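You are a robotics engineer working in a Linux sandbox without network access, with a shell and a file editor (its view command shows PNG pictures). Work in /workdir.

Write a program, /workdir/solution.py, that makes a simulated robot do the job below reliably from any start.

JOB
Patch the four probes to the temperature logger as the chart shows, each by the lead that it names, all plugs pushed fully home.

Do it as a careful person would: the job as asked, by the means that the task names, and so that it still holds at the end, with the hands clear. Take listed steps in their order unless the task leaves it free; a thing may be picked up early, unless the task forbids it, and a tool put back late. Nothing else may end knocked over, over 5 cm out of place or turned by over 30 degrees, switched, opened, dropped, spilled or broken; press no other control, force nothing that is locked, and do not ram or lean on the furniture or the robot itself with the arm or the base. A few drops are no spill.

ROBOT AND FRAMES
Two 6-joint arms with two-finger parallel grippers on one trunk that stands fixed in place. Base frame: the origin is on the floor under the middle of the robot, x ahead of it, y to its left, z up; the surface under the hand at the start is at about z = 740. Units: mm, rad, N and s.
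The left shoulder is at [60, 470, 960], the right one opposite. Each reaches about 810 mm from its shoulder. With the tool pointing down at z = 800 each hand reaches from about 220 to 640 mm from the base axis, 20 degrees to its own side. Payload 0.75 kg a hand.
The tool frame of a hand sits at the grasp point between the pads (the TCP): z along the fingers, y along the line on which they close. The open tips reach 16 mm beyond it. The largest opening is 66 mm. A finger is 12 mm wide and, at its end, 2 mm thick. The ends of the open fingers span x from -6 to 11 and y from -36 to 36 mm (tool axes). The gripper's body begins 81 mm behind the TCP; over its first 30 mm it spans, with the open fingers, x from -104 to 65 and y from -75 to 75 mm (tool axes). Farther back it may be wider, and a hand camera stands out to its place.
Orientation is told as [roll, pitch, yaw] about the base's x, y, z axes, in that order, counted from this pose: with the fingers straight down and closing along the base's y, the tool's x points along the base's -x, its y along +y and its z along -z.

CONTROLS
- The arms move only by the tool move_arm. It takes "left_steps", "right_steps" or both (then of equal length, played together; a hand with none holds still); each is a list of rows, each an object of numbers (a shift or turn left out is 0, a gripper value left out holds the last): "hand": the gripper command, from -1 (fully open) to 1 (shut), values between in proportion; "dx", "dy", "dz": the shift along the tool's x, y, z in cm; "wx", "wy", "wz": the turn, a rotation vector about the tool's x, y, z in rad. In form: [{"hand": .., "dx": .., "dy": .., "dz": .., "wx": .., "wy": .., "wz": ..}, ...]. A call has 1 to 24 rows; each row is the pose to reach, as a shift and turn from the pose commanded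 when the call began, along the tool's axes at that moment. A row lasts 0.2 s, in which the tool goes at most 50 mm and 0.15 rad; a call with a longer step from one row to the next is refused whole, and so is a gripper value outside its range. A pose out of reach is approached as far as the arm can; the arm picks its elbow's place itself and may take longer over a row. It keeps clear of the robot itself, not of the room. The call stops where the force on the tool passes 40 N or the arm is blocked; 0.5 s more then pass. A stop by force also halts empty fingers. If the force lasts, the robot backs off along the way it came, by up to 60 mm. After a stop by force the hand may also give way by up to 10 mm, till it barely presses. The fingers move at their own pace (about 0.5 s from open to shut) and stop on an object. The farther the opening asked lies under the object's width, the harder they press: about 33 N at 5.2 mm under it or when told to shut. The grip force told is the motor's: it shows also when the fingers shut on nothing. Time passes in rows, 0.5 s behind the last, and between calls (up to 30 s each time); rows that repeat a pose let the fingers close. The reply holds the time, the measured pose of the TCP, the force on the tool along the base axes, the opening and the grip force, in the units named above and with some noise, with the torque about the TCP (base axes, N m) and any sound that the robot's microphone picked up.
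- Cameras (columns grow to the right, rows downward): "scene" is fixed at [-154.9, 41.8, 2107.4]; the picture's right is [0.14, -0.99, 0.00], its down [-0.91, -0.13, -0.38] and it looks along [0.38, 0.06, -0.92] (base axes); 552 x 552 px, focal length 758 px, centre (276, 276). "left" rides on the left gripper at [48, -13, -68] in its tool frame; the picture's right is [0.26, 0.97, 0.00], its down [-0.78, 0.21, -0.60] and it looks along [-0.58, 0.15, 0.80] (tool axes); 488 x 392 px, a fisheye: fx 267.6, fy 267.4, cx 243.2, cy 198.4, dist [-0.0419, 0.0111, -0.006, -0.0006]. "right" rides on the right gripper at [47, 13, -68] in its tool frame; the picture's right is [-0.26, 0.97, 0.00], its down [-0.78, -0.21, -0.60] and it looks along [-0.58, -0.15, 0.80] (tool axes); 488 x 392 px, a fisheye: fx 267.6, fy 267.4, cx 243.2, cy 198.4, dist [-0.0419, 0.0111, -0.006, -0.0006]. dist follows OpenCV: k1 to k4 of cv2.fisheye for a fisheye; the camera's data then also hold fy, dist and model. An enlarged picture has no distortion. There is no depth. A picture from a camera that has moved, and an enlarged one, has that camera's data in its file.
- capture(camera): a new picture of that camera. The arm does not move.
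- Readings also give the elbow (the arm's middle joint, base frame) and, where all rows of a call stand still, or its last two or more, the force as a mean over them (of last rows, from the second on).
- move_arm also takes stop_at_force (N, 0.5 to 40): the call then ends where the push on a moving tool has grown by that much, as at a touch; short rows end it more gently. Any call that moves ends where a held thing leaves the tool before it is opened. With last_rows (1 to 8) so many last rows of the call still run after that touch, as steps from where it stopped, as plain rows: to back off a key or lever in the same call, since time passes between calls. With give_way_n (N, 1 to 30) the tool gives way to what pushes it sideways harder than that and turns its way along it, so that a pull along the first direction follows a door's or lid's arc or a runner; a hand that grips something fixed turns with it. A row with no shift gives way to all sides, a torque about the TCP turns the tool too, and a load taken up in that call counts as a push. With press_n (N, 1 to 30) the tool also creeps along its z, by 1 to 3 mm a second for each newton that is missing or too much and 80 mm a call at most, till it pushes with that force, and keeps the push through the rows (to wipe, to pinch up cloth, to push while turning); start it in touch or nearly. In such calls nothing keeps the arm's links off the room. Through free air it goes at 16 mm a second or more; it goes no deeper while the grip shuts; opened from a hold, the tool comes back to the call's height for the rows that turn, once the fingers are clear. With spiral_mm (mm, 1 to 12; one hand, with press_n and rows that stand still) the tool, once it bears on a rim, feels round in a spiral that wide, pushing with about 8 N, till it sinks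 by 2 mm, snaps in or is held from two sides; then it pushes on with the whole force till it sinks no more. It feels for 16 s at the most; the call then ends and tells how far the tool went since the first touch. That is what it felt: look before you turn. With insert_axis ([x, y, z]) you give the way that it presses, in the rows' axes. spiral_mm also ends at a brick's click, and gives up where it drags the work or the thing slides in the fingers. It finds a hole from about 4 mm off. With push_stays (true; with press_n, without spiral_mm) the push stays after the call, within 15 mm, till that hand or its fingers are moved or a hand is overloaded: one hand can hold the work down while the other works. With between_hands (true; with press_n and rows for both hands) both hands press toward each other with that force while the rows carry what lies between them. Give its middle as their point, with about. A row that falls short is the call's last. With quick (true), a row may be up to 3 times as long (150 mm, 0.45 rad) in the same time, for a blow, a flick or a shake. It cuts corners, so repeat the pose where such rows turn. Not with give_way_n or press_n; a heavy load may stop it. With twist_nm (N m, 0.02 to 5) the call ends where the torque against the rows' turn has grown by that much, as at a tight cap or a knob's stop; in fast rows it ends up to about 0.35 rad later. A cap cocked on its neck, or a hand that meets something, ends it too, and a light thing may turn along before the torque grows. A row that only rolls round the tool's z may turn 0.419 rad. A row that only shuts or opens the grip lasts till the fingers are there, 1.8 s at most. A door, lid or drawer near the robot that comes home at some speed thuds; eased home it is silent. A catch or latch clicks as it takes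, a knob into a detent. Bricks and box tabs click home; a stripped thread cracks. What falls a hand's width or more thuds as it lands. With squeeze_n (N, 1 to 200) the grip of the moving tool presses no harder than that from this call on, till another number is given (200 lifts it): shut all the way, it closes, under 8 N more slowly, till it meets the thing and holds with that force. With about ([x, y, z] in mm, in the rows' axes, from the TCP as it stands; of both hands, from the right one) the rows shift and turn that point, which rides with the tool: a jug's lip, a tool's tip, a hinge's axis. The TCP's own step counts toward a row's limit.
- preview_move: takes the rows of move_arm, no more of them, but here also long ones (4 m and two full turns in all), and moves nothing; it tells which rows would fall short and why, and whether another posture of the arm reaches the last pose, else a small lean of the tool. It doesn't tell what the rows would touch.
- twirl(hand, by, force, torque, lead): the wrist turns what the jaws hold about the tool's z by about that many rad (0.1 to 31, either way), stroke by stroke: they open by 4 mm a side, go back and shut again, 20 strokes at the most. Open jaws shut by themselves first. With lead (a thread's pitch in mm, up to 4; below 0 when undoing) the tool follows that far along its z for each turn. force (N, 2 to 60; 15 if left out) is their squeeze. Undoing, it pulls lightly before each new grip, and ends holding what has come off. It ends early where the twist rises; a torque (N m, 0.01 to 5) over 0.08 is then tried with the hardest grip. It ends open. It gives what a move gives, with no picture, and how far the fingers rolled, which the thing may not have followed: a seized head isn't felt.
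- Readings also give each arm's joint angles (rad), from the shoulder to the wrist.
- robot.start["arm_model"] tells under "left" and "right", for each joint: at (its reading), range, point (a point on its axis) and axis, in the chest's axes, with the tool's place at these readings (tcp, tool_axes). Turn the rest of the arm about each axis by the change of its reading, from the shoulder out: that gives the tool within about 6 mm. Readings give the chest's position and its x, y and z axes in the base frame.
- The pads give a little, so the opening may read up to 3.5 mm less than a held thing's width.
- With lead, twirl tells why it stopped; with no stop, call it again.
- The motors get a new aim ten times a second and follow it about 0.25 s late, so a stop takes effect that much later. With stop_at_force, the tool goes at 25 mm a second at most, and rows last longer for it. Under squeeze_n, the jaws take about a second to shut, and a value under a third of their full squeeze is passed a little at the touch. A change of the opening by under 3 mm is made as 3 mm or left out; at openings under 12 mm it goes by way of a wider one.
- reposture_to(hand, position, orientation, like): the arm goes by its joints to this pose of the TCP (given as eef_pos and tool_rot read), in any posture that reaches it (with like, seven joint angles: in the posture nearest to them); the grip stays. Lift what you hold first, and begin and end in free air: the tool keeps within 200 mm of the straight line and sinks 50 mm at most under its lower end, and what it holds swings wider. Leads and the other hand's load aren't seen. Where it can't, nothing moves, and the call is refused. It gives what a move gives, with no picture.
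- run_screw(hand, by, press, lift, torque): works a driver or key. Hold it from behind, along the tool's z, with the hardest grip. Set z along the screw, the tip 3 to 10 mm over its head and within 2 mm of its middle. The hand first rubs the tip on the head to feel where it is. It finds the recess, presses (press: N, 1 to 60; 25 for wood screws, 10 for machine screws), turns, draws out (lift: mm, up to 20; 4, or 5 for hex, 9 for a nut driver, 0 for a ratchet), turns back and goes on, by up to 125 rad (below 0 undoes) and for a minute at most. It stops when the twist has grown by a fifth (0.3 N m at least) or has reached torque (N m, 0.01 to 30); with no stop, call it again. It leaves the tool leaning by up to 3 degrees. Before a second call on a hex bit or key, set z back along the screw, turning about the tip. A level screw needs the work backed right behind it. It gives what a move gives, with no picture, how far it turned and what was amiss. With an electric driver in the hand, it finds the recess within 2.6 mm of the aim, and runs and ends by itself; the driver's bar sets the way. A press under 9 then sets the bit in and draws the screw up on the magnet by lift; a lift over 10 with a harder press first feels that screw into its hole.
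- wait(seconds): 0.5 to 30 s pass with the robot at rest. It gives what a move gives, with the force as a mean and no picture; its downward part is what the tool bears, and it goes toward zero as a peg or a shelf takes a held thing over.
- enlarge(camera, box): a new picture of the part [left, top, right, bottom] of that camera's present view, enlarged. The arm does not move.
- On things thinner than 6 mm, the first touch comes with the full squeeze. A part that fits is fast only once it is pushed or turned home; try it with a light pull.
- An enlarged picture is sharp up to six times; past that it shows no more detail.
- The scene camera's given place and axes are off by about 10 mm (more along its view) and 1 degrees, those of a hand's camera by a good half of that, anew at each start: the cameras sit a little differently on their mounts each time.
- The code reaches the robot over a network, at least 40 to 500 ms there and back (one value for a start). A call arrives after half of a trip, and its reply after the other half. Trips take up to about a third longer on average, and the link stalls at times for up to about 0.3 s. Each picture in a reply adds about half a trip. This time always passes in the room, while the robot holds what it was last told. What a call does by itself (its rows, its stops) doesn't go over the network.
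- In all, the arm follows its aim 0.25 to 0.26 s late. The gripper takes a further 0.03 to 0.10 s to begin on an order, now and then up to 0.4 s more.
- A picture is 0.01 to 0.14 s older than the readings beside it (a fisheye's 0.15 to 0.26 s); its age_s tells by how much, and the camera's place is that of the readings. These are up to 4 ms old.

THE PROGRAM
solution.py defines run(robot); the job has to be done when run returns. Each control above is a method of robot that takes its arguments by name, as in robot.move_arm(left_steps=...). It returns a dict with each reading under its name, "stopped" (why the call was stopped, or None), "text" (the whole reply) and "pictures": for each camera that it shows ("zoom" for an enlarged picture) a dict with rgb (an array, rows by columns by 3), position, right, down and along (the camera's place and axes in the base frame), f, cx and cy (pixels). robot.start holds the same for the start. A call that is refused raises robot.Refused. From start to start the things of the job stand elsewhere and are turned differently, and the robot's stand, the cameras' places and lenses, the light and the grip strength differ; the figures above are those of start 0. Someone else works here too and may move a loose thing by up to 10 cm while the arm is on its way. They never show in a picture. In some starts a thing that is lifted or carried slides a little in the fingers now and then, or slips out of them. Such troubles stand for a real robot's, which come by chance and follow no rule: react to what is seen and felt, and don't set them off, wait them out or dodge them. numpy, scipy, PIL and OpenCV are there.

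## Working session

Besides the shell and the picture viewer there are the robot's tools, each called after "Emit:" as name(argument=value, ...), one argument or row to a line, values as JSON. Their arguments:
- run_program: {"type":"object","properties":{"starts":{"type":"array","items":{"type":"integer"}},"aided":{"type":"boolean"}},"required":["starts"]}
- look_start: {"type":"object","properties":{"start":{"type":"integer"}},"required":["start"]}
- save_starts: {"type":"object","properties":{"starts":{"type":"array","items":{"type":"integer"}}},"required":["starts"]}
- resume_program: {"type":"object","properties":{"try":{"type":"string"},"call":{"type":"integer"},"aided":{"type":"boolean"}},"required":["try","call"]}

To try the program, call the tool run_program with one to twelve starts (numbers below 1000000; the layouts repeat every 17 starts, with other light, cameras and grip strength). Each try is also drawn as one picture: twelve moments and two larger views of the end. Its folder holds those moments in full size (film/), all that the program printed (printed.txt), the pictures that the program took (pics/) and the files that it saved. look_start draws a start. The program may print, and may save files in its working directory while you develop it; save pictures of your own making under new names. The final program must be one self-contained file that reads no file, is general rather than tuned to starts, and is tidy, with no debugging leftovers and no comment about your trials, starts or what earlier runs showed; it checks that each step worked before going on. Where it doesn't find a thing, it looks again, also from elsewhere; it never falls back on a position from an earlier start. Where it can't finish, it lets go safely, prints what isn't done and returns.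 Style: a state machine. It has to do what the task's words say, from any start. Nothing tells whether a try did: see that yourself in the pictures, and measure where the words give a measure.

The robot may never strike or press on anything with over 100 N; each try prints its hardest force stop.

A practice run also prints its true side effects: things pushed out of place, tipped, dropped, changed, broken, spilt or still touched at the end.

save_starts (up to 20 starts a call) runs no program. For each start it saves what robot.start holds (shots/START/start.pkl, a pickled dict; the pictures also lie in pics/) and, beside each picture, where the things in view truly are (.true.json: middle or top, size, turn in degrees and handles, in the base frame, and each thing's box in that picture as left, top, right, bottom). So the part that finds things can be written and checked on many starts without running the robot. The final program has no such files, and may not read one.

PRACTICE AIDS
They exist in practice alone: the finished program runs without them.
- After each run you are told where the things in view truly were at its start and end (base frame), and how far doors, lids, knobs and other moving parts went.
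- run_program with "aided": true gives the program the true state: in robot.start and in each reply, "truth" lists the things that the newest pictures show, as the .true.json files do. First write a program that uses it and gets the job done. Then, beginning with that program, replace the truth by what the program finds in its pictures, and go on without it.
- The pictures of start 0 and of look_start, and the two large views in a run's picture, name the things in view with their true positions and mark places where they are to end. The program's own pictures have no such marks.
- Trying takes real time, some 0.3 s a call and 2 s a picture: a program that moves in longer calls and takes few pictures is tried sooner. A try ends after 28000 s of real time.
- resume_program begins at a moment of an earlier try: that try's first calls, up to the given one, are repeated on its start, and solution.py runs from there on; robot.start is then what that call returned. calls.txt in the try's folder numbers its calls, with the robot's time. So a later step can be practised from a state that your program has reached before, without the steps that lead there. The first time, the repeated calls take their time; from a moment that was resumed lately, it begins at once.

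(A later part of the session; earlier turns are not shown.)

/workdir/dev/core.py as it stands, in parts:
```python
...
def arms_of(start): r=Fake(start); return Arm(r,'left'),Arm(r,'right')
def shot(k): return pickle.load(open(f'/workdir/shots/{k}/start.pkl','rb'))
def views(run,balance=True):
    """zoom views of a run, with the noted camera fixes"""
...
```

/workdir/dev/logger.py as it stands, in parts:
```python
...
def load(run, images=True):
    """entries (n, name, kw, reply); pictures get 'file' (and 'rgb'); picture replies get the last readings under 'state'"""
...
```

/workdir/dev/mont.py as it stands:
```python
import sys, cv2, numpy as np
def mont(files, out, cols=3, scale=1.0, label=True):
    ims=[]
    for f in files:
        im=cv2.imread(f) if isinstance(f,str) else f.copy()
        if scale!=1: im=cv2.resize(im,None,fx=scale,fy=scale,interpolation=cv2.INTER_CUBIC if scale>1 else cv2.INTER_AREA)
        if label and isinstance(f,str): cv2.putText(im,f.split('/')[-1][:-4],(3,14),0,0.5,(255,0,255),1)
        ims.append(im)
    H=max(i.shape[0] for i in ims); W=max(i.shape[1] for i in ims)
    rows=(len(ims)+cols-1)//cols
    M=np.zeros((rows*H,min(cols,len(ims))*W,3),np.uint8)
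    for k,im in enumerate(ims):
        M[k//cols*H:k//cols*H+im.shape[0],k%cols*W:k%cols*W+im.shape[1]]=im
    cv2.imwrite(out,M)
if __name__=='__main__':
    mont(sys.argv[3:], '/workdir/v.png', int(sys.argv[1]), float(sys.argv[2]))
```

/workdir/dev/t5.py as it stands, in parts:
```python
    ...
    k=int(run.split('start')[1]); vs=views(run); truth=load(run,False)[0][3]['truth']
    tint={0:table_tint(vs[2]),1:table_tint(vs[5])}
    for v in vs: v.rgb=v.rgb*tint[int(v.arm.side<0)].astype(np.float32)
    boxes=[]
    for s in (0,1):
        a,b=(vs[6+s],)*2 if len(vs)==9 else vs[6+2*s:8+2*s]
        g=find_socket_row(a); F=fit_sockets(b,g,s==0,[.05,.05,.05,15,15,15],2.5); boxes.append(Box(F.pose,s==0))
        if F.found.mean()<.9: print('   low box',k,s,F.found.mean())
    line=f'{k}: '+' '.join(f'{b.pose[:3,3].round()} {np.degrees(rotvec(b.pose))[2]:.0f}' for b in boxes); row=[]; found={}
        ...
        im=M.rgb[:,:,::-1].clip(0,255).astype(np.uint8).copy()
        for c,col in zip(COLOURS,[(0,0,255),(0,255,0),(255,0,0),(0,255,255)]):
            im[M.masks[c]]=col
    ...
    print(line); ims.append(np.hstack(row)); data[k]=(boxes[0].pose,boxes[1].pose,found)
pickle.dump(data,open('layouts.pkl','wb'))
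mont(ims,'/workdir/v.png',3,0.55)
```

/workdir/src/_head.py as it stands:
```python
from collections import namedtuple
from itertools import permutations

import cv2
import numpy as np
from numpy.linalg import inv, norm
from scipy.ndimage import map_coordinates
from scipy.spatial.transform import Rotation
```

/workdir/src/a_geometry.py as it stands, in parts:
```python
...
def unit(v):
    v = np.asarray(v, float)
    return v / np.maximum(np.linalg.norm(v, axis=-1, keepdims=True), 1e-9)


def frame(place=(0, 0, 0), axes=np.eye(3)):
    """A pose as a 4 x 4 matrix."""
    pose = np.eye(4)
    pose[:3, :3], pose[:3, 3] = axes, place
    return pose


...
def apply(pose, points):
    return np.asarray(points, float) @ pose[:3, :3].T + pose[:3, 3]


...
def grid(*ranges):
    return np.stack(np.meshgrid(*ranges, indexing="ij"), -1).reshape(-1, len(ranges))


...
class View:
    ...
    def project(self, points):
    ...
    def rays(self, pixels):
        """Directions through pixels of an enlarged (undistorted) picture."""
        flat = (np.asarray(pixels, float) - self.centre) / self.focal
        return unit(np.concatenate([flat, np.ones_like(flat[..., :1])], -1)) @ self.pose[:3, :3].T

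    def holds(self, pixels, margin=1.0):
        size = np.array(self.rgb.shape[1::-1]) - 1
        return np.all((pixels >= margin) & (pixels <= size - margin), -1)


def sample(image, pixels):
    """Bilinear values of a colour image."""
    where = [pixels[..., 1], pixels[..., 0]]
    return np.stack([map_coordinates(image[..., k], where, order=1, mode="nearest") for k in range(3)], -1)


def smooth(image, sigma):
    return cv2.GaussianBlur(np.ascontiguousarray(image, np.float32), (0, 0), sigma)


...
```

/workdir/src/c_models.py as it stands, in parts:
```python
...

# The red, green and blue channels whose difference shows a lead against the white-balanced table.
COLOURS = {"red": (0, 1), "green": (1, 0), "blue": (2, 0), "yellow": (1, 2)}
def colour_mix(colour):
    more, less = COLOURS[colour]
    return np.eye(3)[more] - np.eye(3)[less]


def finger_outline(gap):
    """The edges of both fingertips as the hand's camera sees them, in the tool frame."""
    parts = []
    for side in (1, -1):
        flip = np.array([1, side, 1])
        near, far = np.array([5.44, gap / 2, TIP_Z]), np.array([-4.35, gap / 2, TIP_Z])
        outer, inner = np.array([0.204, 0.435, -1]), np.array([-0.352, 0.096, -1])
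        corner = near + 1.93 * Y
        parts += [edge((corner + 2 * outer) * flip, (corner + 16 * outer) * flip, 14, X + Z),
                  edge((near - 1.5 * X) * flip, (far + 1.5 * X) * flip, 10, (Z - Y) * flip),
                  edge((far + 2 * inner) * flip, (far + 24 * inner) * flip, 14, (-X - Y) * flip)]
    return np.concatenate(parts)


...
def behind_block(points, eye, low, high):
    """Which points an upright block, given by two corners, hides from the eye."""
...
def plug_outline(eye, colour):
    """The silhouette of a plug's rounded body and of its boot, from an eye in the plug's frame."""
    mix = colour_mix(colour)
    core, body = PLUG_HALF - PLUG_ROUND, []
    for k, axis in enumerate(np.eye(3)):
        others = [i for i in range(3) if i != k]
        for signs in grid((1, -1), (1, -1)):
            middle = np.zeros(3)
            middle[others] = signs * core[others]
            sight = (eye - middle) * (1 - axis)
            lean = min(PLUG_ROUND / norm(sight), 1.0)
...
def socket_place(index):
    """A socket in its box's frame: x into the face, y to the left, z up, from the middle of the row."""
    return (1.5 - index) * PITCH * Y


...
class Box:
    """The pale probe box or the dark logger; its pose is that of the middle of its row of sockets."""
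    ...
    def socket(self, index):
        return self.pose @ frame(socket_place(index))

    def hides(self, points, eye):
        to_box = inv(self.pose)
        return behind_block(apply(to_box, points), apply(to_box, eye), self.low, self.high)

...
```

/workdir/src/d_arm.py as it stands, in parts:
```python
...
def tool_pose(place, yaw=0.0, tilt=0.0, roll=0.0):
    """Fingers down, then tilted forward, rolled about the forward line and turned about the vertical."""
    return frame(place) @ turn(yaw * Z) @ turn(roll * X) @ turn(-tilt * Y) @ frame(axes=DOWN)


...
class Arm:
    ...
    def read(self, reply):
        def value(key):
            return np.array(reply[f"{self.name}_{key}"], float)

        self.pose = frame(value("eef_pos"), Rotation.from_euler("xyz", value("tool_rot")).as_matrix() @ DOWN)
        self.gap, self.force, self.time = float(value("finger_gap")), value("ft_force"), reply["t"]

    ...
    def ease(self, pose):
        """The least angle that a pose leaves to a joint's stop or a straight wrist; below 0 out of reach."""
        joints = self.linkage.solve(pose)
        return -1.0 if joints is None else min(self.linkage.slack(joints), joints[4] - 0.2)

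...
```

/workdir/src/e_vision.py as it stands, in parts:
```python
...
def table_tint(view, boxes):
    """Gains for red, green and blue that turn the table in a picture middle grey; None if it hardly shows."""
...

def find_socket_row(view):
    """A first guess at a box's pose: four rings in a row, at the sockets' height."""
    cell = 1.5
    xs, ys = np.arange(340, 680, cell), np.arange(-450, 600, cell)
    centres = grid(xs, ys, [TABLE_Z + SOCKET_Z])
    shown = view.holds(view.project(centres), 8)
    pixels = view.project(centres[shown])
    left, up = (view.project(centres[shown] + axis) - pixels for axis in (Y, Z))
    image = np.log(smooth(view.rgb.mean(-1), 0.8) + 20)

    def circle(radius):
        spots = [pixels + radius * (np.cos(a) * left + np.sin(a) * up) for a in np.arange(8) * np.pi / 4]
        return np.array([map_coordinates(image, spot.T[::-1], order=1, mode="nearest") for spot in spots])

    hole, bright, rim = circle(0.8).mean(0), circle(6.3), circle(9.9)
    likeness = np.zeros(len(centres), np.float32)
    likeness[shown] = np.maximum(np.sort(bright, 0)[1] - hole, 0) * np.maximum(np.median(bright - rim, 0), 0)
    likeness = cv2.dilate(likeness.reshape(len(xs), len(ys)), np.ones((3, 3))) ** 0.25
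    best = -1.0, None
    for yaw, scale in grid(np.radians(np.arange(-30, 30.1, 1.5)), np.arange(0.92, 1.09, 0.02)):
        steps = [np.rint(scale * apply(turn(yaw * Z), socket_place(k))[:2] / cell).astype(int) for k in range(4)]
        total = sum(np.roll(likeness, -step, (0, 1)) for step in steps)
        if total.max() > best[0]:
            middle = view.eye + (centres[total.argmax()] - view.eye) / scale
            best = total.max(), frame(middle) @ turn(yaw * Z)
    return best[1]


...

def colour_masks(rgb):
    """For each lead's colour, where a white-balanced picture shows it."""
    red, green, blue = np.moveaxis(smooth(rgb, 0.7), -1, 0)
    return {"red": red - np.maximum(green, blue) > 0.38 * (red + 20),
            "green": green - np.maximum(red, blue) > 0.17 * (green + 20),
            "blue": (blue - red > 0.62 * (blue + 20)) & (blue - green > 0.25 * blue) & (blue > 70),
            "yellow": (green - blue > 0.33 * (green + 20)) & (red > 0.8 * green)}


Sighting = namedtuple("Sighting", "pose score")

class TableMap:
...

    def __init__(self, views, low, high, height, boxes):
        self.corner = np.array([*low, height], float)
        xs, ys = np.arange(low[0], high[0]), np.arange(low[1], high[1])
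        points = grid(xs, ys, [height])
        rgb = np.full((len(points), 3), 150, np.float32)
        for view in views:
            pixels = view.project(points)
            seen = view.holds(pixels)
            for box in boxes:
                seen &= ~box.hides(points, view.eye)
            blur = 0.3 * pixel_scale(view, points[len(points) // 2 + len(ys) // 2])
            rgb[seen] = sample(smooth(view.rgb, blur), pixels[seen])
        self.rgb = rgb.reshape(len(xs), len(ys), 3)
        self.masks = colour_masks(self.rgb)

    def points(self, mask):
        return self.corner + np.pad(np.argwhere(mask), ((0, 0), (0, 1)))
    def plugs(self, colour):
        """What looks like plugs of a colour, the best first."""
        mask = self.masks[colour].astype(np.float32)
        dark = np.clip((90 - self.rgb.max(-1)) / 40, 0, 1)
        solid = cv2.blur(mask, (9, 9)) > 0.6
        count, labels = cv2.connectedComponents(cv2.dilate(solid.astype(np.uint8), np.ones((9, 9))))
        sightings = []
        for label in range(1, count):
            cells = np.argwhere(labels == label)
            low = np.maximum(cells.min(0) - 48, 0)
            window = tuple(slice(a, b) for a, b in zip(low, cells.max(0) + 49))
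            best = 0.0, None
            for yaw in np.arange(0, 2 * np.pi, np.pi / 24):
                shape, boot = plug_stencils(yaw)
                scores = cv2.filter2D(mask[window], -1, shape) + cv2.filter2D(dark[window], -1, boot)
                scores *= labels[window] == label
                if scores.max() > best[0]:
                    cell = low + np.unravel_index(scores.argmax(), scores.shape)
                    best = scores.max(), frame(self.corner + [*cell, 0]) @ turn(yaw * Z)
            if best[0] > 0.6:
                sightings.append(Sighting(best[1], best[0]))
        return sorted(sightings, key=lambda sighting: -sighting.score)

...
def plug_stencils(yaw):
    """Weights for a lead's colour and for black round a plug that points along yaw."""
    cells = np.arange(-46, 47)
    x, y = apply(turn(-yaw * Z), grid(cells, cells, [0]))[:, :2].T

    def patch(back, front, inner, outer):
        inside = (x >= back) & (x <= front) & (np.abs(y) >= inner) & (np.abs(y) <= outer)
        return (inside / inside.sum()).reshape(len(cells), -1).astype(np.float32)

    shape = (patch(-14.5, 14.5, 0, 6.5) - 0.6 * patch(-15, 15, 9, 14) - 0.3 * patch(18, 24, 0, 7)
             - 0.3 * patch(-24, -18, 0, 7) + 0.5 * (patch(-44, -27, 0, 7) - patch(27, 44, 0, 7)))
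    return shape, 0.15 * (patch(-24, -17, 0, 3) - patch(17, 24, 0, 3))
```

View /workdir/v.png

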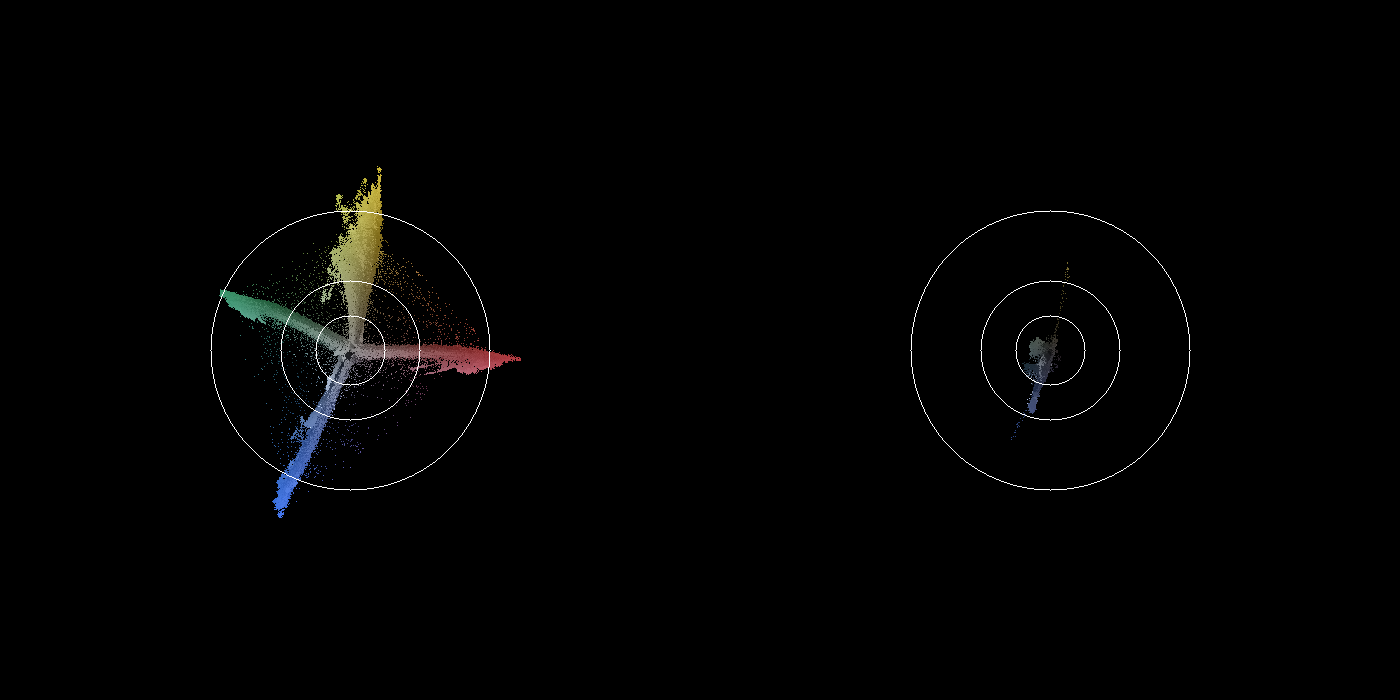

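```bash
cd /workdir && python3 - <<'E'
s=open('src/e_vision.py').read()
a=s.index('def colour_masks'); b=s.index('Sighting =')
s=s[:a]+'''def colour_masks(rgb):
    """For each lead's colour, where a white-balanced picture shows it."""
    rgb = smooth(rgb, 0.6)
    chroma = rgb[..., 0] - rgb[..., 1] + 1j * (rgb[..., 1] - rgb[..., 2])
    vivid = np.abs(chroma) / np.minimum(12 + 0.18 * rgb.max(-1), 30)
    return {name: (vivid > look.vivid) & (np.abs(np.angle(chroma * np.exp(-1j * np.radians(look.hue)))) < 0.45)
            for name, look in COLOURS.items()}


'''+s[b:]
s=s.replace('def find_socket_row(view):','def find_socket_row(view, pale):')
s=s.replace("""    likeness = cv2.dilate(likeness""","""    likeness[shown] *= (np.median(circle(14), 0) > np.log(20 + 66)) == pale
    likeness = cv2.dilate(likeness""")
s=s.replace("            if best[0] > 0.6:\n","            if best[0] > 0.6 and all(norm((best[1] - other.pose)[:3, 3]) > 1 for other in sightings):\n" if 0 else "            if best[0] > 0.6:\n")
s=s.replace("solid = cv2.blur(mask, (9, 9)) > 0.6","solid = cv2.blur(mask, (13, 13)) > 0.7")
s=s.replace("""patch(-14.5, 14.5, 0, 6.5) - 0.6 * patch(-15, 15, 9, 14)""","""patch(-14.5, 14.5, 0, 2.5) / 4 + patch(-14.5, 14.5, 3.5, 6.5) * 3 / 4 - 0.6 * patch(-15, 15, 11, 15)""")
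open('src/e_vision.py','w').write(s)
s=open('src/c_models.py').read()
a=s.index('# The red, green and blue channels'); b=s.index('def finger_outline')
s=s[:a]+'''# A lead's look against the grey-balanced table: its hue, how vivid it is at the least (blue has to
# outdo the logger), and the mix of red, green and blue that shows its edges.
Look = namedtuple("Look", "hue vivid mix")
COLOURS = {"red": Look(0, 1.0, X - Y), "yellow": Look(87, 1.0, Y - Z),
           "green": Look(158, 1.0, Y - X), "blue": Look(245, 1.5, Z - X)}


'''+s[b:]
s=s.replace("mix = colour_mix(colour)","mix = COLOURS[colour].mix")
open('src/c_models.py','w').write(s)
s=open('dev/t5.py').read()
s=s.replace("""    tint={0:table_tint(vs[2]),1:table_tint(vs[5])}
    for v in vs: v.rgb=v.rgb*tint[int(v.arm.side<0)].astype(np.float32)
""","""    last={}
    for v in vs[2:]:
        t=table_tint(v,[]) if v in vs[2:6] or v in (vs[6],vs[7] if len(vs)==9 else vs[8]) else None
        last[v.arm]=t if t is not None else last[v.arm]; v.rgb=v.rgb*last[v.arm].astype(np.float32)
""").replace("find_socket_row(a)","find_socket_row(a,s==0)").replace("(0,255,0),(255,0,0),(0,255,255)","(0,255,255),(0,255,0),(255,0,0)")
s=s.replace("        if F.found.mean()<.9","        print('face',sample(a.rgb,a.project(apply(F.pose,grid([0],[-56,0,56],[0])))).mean().round(),end=' ')\n        if F.found.mean()<.9")
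open('dev/t5.py','w').write(s)
E
cd dev && python3 t5.py && cat > t7.py <<'E'
from core import *
data=pickle.load(open('layouts.pkl','rb')); L,R=arms_of(shot(0))
for k,(pb,lb,found) in data.items():
    line=f'{k:2d}'
    for B in (pb,lb):
        B=B.copy(); B[2,3]=782
        for i in range(4):
            res=''
            for arm in ((L,) if B[1,3]==pb[1,3] else (R,L)):
                c=[(abs(r)+2*(t-.35),t,r) for t in (.35,.5,.65) for r in np.arange(-.8,.81,.1) if all(arm.ease(B@frame(socket_place(i))@frame([x,0,0])@tool_pose([1,0,-3.3],0,t,r)@frame([0,0,-16]))>.1 for x in(-60,-5))]
                res+=(arm.name[0]+'%.2f/%.1f'%min(c)[1:]) if c else arm.name[0]+'--'
                if c and min(c)[0]<.55: break
            line+=' | '+res.replace('0.35/','').replace('-0.0','0')
    print(line)
E
python3 t7.py
```

```text
face 117.0 face 45.0 0: [488. 283. 786.] -1 [492.   6. 802.] 1 over:yb [1blue err 99 sc 0.91] over:
face 118.0 face 53.0 1: [434. 156. 796.] 4 [ 437. -124.  786.] 1 over:bg over:gy,by
face 109.0 face 51.0 2: [494. 220. 795.] -2 [482. -64. 786.] -1 over:yg over:gb
face 121.0 face 53.0 3: [477. 216. 787.] -0 [476. -68. 779.] -1 over: over:rg,gr
face 117.0 face 53.0 4: [497. 192. 784.] 2 [ 475. -120.  777.] -1 over: over:
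face 117.0 face 50.0 5: [494. 226. 793.] -1 [496. -51. 801.] 0 over:gb,by over:gb
face 122.0 face 48.0 6: [528. 279. 779.] 1 [541. -16. 790.] 3 over:rb,br over:
face 128.0 face 54.0 7: [545. 238. 787.] -4 [540. -59. 795.] -0 over:yr over:ry,yr
face 114.0 face 52.0 8: [440. 179. 786.] 3 [ 433. -125.  784.] 3 over:by over:yb,by
face 102.0 face 50.0 9: [539. 121. 793.] -1 [ 536. -181.  785.] -2 over: [1red err 41 sc 0.63] !!1red 2 !!1yellow 2 over:ry,yb
face 118.0 face 54.0 10: [482. 185. 779.] 3 [ 493. -115.  784.] -1 [0green err 5 sc 0.61] !!0green 0 over: !!1yellow 0 over:yr,yb,br
face 116.0 face 51.0 11: [433. 223. 785.] 1 [435. -56. 790.] 0 over:bg over:
face 117.0 face 51.0 12: [537. 163. 797.] -0 [ 541. -119.  790.] -0 over:yg over:rg
face 122.0    low box 13 0 0.0
face 56.0 13: [586. 325. 787.] 0 [595.  35. 793.] 2 over:yg [1blue err 99 sc 0.92] over:yg
 0 | l0.1 | l0 | l0 | l0 | r0.5 | r0.1 | r0 | r0
 1 | l0 | l0 | l0 | l0 | r0 | r0 | r0 | r0
 2 | l0 | l0 | l0 | l0 | r0.1 | r0 | r0 | r0
 3 | l0 | l0 | l0 | l0 | r0.1 | r0 | r0 | r0
 4 | l0 | l0 | l0 | l0 | r0 | r0 | r0 | r0
 5 | l0 | l0 | l0 | l0 | r0.2 | r0 | r0 | r0
 6 | l0 | l0 | l0 | l0 | r0.7l0 | r0.3 | r0 | r0
 7 | l0 | l0 | l0 | l0 | r0.4 | r0.1 | r0 | r0
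 8 | l0 | l0 | l0 | l0 | r0 | r0 | r0 | r0
 9 | l0 | l0 | l0 | l0 | r0 | r0 | r0 | r0
10 | l0 | l0 | l0 | l0 | r0 | r0 | r0 | r0
11 | l0 | l0 | l0 | l0 | r0 | r0 | r0 | r0
12 | l0 | l0 | l0 | l0 | r0.1 | r0 | r0 | r0
13 | l0 | l0 | l0 | l0 | r--l0 | r--l-0.2 | r0.7l-0.5 | r0.3
```

```bash
cd /workdir/dev && sed -i "s/^mont(ims.*/mont([ims[i] for i in map(int,sys.argv[1:])],'\/workdir\/v.png',2,0.8)/" t5.py && python3 t5.py 0 9 10 13 >/dev/null
```

```text
(no output)
```

View /workdir/v.png

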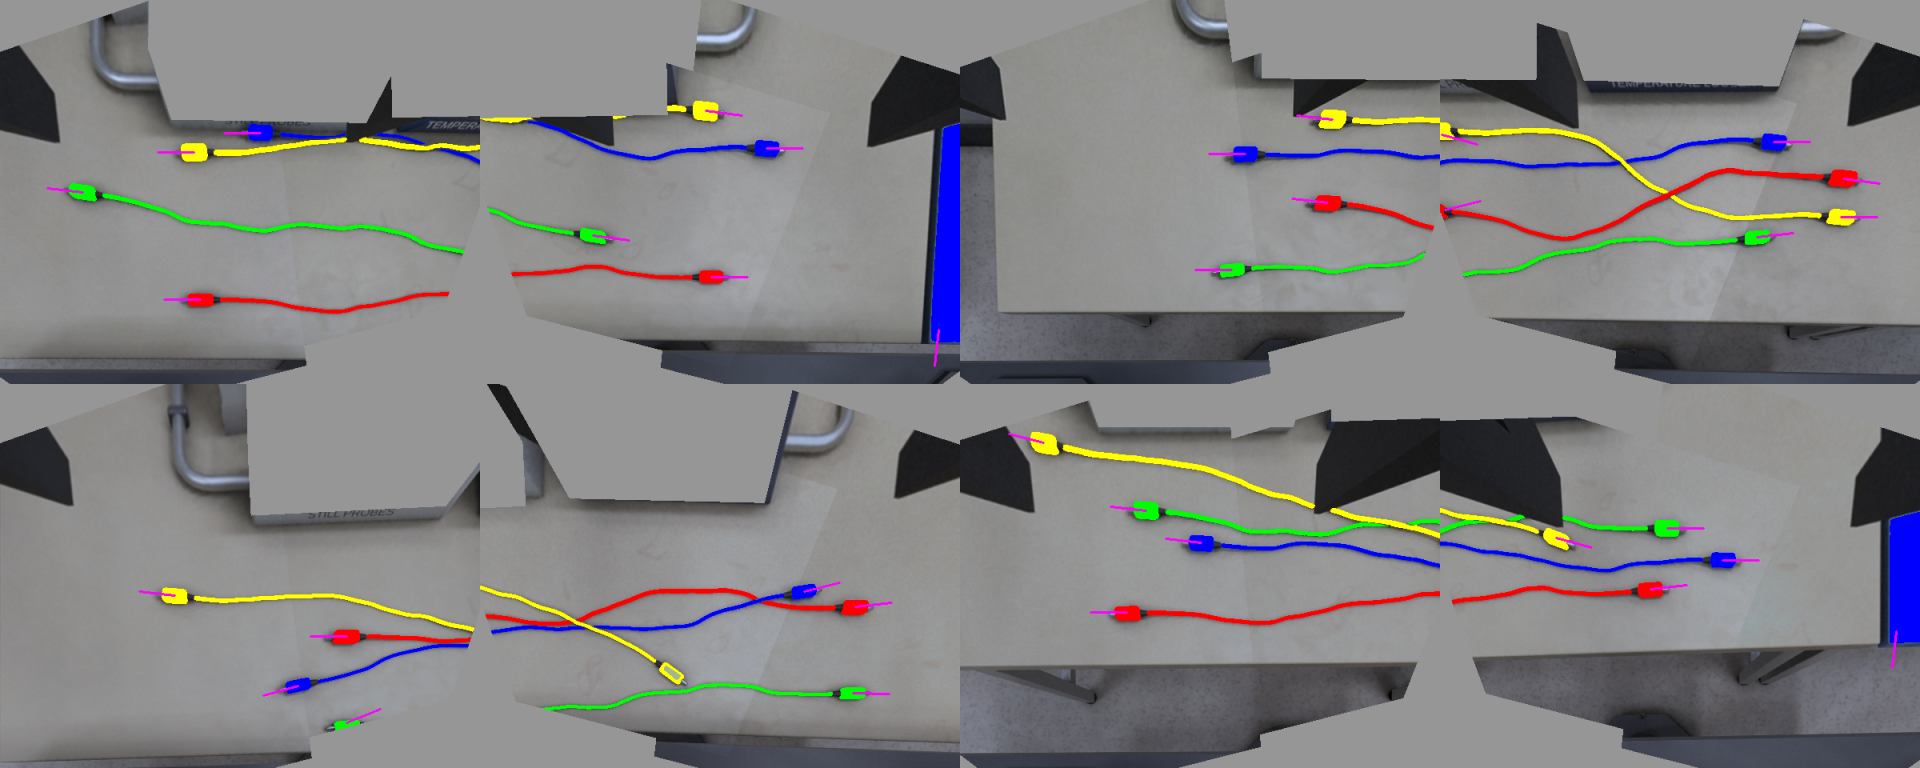

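```bash
cd /workdir && python3 - <<'E'
s=open('src/e_vision.py').read()
s=s.replace("""        for view in views:
            pixels = view.project(points)
            seen = view.holds(pixels)
            for box in boxes:
                seen &= ~box.hides(points, view.eye)
""","""        covered = np.zeros(len(points), np.uint8)
        for view in views:
            pixels = view.project(points)
            seen = view.holds(pixels)
            covered |= seen
            for box in boxes:
                seen &= ~box.hides(points, view.eye, -12)
""")
s=s.replace("""        self.masks = colour_masks(self.rgb)
""","""        self.masks = colour_masks(self.rgb)
        self.inland = cv2.erode(covered.reshape(len(xs), len(ys)), disc(border), borderValue=0) > 0
""").replace("def __init__(self, views, low, high, height, boxes):","def __init__(self, views, low, high, height, boxes, border=18):")
s=s.replace("""        mask = self.masks[colour].astype(np.float32)
""","""        mask = cv2.morphologyEx(self.masks[colour].astype(np.float32), cv2.MORPH_CLOSE, disc(5))
""")
s=s.replace("""            cells = np.argwhere(labels == label)
""","""            cells = np.argwhere(labels == label)
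            if len(cells) > 2500 or not self.inland[tuple(cells.mean(0).astype(int))]:
                continue
""")
s=s.replace('''def colour_masks(rgb):''','''def disc(radius):
    return cv2.getStructuringElement(cv2.MORPH_ELLIPSE, (2 * radius + 1,) * 2)


def colour_masks(rgb):''')
open('src/e_vision.py','w').write(s)
s=open('src/c_models.py').read()
s=s.replace("""    def hides(self, points, eye):
        to_box = inv(self.pose)
        return behind_block(apply(to_box, points), apply(to_box, eye), self.low, self.high)""","""    def hides(self, points, eye, margin=0.0):
        \"\"\"Which points the box hides, with its face put forward by a margin.\"\"\"
        to_box = inv(self.pose)
        return behind_block(apply(to_box, points), apply(to_box, eye), self.low - margin * X, self.high)""")
open('src/c_models.py','w').write(s)
E
cd dev; python3 t5.py 0 | grep -E '\[[01][a-z]|!!'; cd ..; python3 dev/mont.py 6 0.64 $(for k in 1 2 3 4 5 6 7 8 9 10 12 13; do ls runs/012_start$k/pics/*zoom.png | tail -1; done)
```

```text
face 121.0 face 53.0 3: [477. 216. 787.] -0 [476. -68. 779.] -1 !!0green 0 over: over:rg,gr
face 118.0 face 54.0 10: [482. 185. 779.] 3 [ 493. -115.  784.] -1 !!0green 0 over: over:yr,yb,br
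```

View /workdir/v.png

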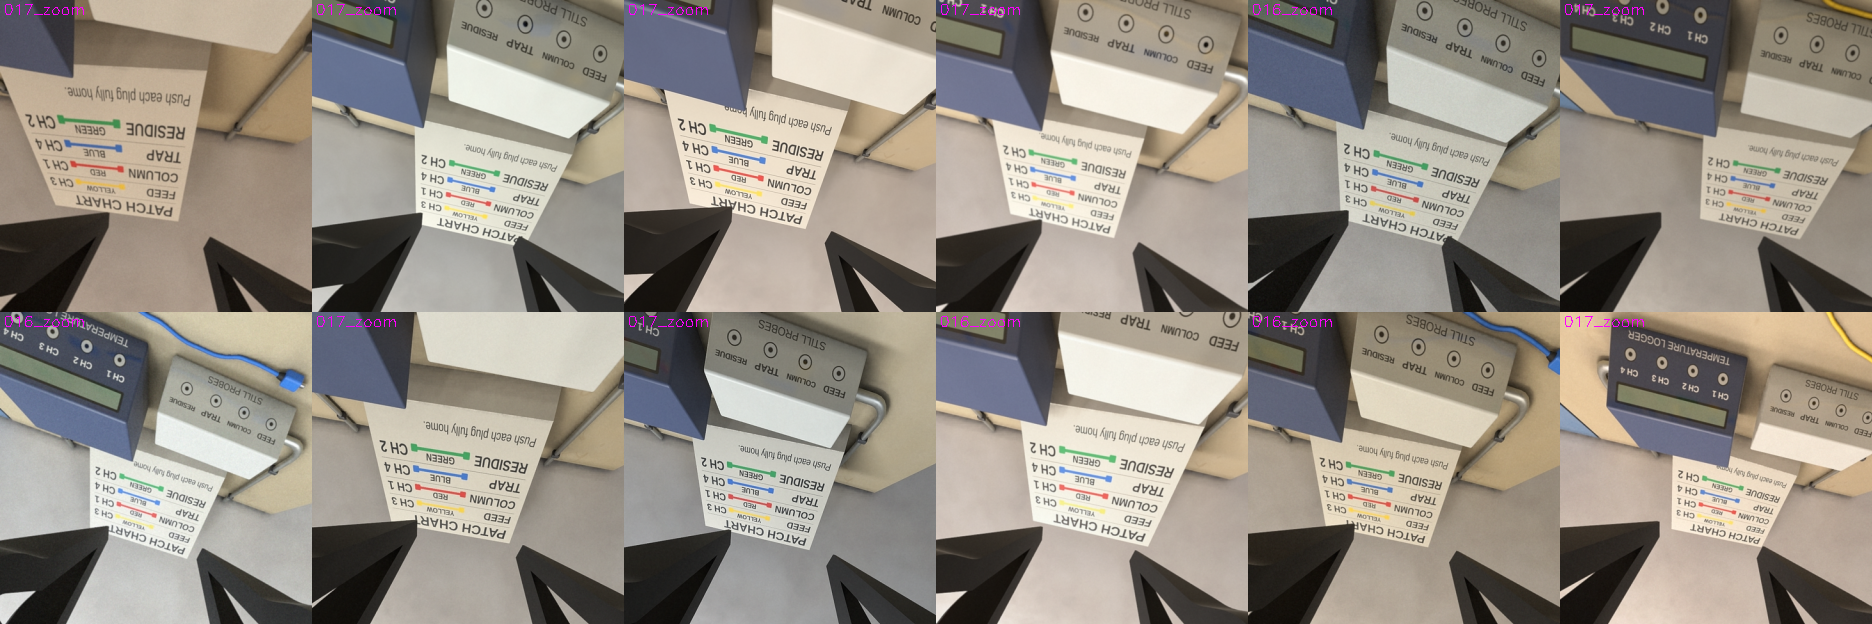

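```bash
cd /workdir && cat > src/f_chart.py <<'E'
# --------------------------------------------------------------------------- reading the chart

def word_shape(rgb):
    """The lettering in an upright patch, cut to its bounds and scaled to a common size."""
    grey = smooth(rgb.mean(-1), 0.7)
    light_ink = np.mean(grey) > np.median(grey)
    ink = cv2.morphologyEx(grey, cv2.MORPH_TOPHAT if light_ink else cv2.MORPH_BLACKHAT, disc(len(grey) // 5))
    ink = np.clip(ink / max(np.percentile(ink, 97), 1e-3), 0, 1)
    rows = np.flatnonzero(np.mean(ink > 0.5, 1) > 0.3 * np.mean(ink > 0.5, 1).max())
    if len(rows) < 4:
        return np.zeros(16 * 72)
    runs = np.split(rows, np.flatnonzero(np.diff(rows) > 3) + 1)
    rows = max(runs, key=len)
    ink = ink[rows[0]:rows[-1] + 1]
    columns = np.flatnonzero(np.mean(ink > 0.5, 0) > 0.08)
    shape = smooth(cv2.resize(ink[:, columns[0]:columns[-1] + 1], (72, 16), interpolation=cv2.INTER_AREA), 1.2)
    return unit(shape.ravel() - shape.mean())


def label_shape(view, socket):
    """The lettering above a socket."""
    spots = grid([0], np.arange(27, -27, -0.3), np.arange(36, 16, -0.3)).reshape(180, -1, 3).swapaxes(0, 1)
    return word_shape(sample(view.rgb, view.project(apply(socket, spots))))


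def find_chart_rows(view):
    """The colours of the chart's bars from the top down, and the map from (along a bar, row) to pixels."""
    paper = view.rgb.reshape(-1, 3)
    paper = np.median(paper[paper.sum(1) >= np.percentile(paper.sum(1), 85)], 0)
    ahead = view.eye + 500 * view.rays(np.array(view.rgb.shape[1::-1]) / 2)
    up, right = view.project([ahead + Z, ahead - Y]) - view.project(ahead)
    candidates = []
    for colour, mask in colour_masks(view.rgb * (190 / paper)).items():
        count, labels, stats, _ = cv2.connectedComponentsWithStats(mask.astype(np.uint8))
        bars = []
        for label in sorted(range(1, count), key=lambda k: -stats[k, cv2.CC_STAT_AREA])[:5]:
            pixels = np.argwhere(labels == label)[:, ::-1].astype(float)
            if len(pixels) > 60:
                axis = np.linalg.eigh(np.cov(pixels.T))[1][:, 1]
                along = (pixels - pixels.mean(0)) @ axis * np.sign(axis @ right)
                ends = np.outer([along.min(), along.max()], axis * np.sign(axis @ right))
                bars.append((colour, pixels.mean(0) + ends))
        candidates.append(bars)
    lattice, best = grid(range(4), (0, 1))[:, ::-1].astype(np.float32), (0.03, None)
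    for bars in product(*candidates):
        bars = sorted(bars, key=lambda bar: -bar[1].mean(0) @ up)
        ends = np.concatenate([bar[1] for bar in bars]).astype(np.float32)
        warp = cv2.findHomography(lattice, ends)[0]
        if warp is not None:
            miss = np.abs(cv2.perspectiveTransform(lattice[None], warp)[0] - ends).max() / norm(ends[1] - ends[0])
            if miss < best[0]:
                best = miss, ([bar[0] for bar in bars], warp)
    return best[1]


def on_chart(warp, alongs, rows):
    spots = np.stack(np.meshgrid(alongs, rows), -1).astype(np.float32)
    return cv2.perspectiveTransform(spots, warp)


def read_chart(view, labels):
    """For each colour, its socket on the probe box and on the logger; None where that is not plain.

    labels holds the shapes of the four labels of each box, the probe box's first.
    """
    rows = find_chart_rows(view)
    if rows is None:
        return None
    colours, warp = rows
    columns = []
    for shapes, alongs in zip(labels, (np.arange(-1.09, -0.02, 0.005), np.arange(1.02, 1.58, 0.005))):
        words = [word_shape(sample(view.rgb, on_chart(warp, alongs, row + np.arange(-0.5, 0.3, 0.015))))
                 for row in range(4)]
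        likeness = np.array(words) @ np.transpose(shapes)
        ranking = sorted(permutations(range(4)), key=lambda order: -likeness[range(4), order].sum())
        best, second = (likeness[range(4), order] for order in ranking[:2])
        if DEBUG: print(best, best.sum() - second.sum(), end=' ')
        if best.min() < 0.5 or best.sum() - second.sum() < 0.08:
            return None
        columns.append(ranking[0])
    return dict(zip(colours, zip(*columns)))
E
sed -i 's/from itertools import permutations/from itertools import permutations, product/' src/_head.py
cd dev && cat > t8.py <<'E'
from core import *
import core
core.DEBUG=True
data=pickle.load(open('layouts.pkl','rb')); ims=[]
ws=core.word_shape; pats=[]
def spy(p): pats.append(cv2.resize(p[:,:,::-1].clip(0,255).astype(np.uint8),(150,44))); return ws(p)
core.word_shape=spy
for run in sorted(glob.glob('/workdir/runs/012_start*'),key=lambda s:int(s.split('start')[1])):
    k=int(run.split('start')[1]); vs=views(run)
    if k==13: continue
    labels=[[label_shape(vs[7+2*s],Box(data[k][s],s==0).socket(i)) for i in range(4)] for s in (0,1)]
    print(k,read_chart(vs[-1],labels))
mont(pats,'/workdir/v.png',16,0.8)
E
python3 t8.py
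```

```text
[0.974 0.941 0.975 0.841] 1.7036756461544678 [0.975 0.974 0.982 0.987] 0.1103041828440885 1 {'yellow': (0, 2), 'red': (1, 0), 'blue': (2, 3), 'green': (3, 1)}
[0.986 0.98  0.99  0.971] 1.7241402118179359 [0.978 0.973 0.975 0.951] 0.09654282828301852 2 {'yellow': (0, 2), 'red': (1, 0), 'blue': (2, 3), 'green': (3, 1)}
[0.995 0.99  0.992 0.988] 1.7159761559025597 [0.993 0.995 0.984 0.981] 0.11538890627437093 3 {'yellow': (0, 2), 'red': (1, 0), 'blue': (2, 3), 'green': (3, 1)}
[0.937 0.849 0.976 0.937] 1.5507658332723273 [0.957 0.961 0.971 0.983] 0.09538139122236622 4 {'yellow': (0, 2), 'red': (1, 0), 'blue': (2, 3), 'green': (3, 1)}
[0.983 0.974 0.977 0.982] 1.7015381500012836 [0.994 0.98  0.976 0.989] 0.1292435838301551 5 {'yellow': (0, 2), 'red': (1, 0), 'blue': (2, 3), 'green': (3, 1)}
[0.912 0.892 0.933 0.897] 1.5499278413727398 [0.949 0.944 0.925 0.975] 0.10912464185723492 6 {'yellow': (0, 2), 'red': (1, 0), 'blue': (2, 3), 'green': (3, 1)}
[0.972 0.95  0.969 0.969] 1.6961605195306215 [0.981 0.987 0.982 0.985] 0.10973606495970101 7 {'yellow': (0, 2), 'red': (1, 0), 'blue': (2, 3), 'green': (3, 1)}
[0.993 0.984 0.991 0.936] 1.7564633795749662 [0.991 0.974 0.99  0.993] 0.11228695723442739 8 {'yellow': (0, 2), 'red': (1, 0), 'blue': (2, 3), 'green': (3, 1)}
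[0.257 0.992 0.984 0.99 ] 0.9071311322038489 9 None
[0.985 0.966 0.99  0.972] 1.709252573545045 [0.99  0.985 0.986 0.989] 0.12614124798114323 10 {'yellow': (0, 2), 'red': (1, 0), 'blue': (2, 3), 'green': (3, 1)}
[0.99  0.985 0.989 0.983] 1.7353812134118836 [0.983 0.956 0.981 0.994] 0.12247438256996768 12 {'yellow': (0, 2), 'red': (1, 0), 'blue': (2, 3), 'green': (3, 1)}
```

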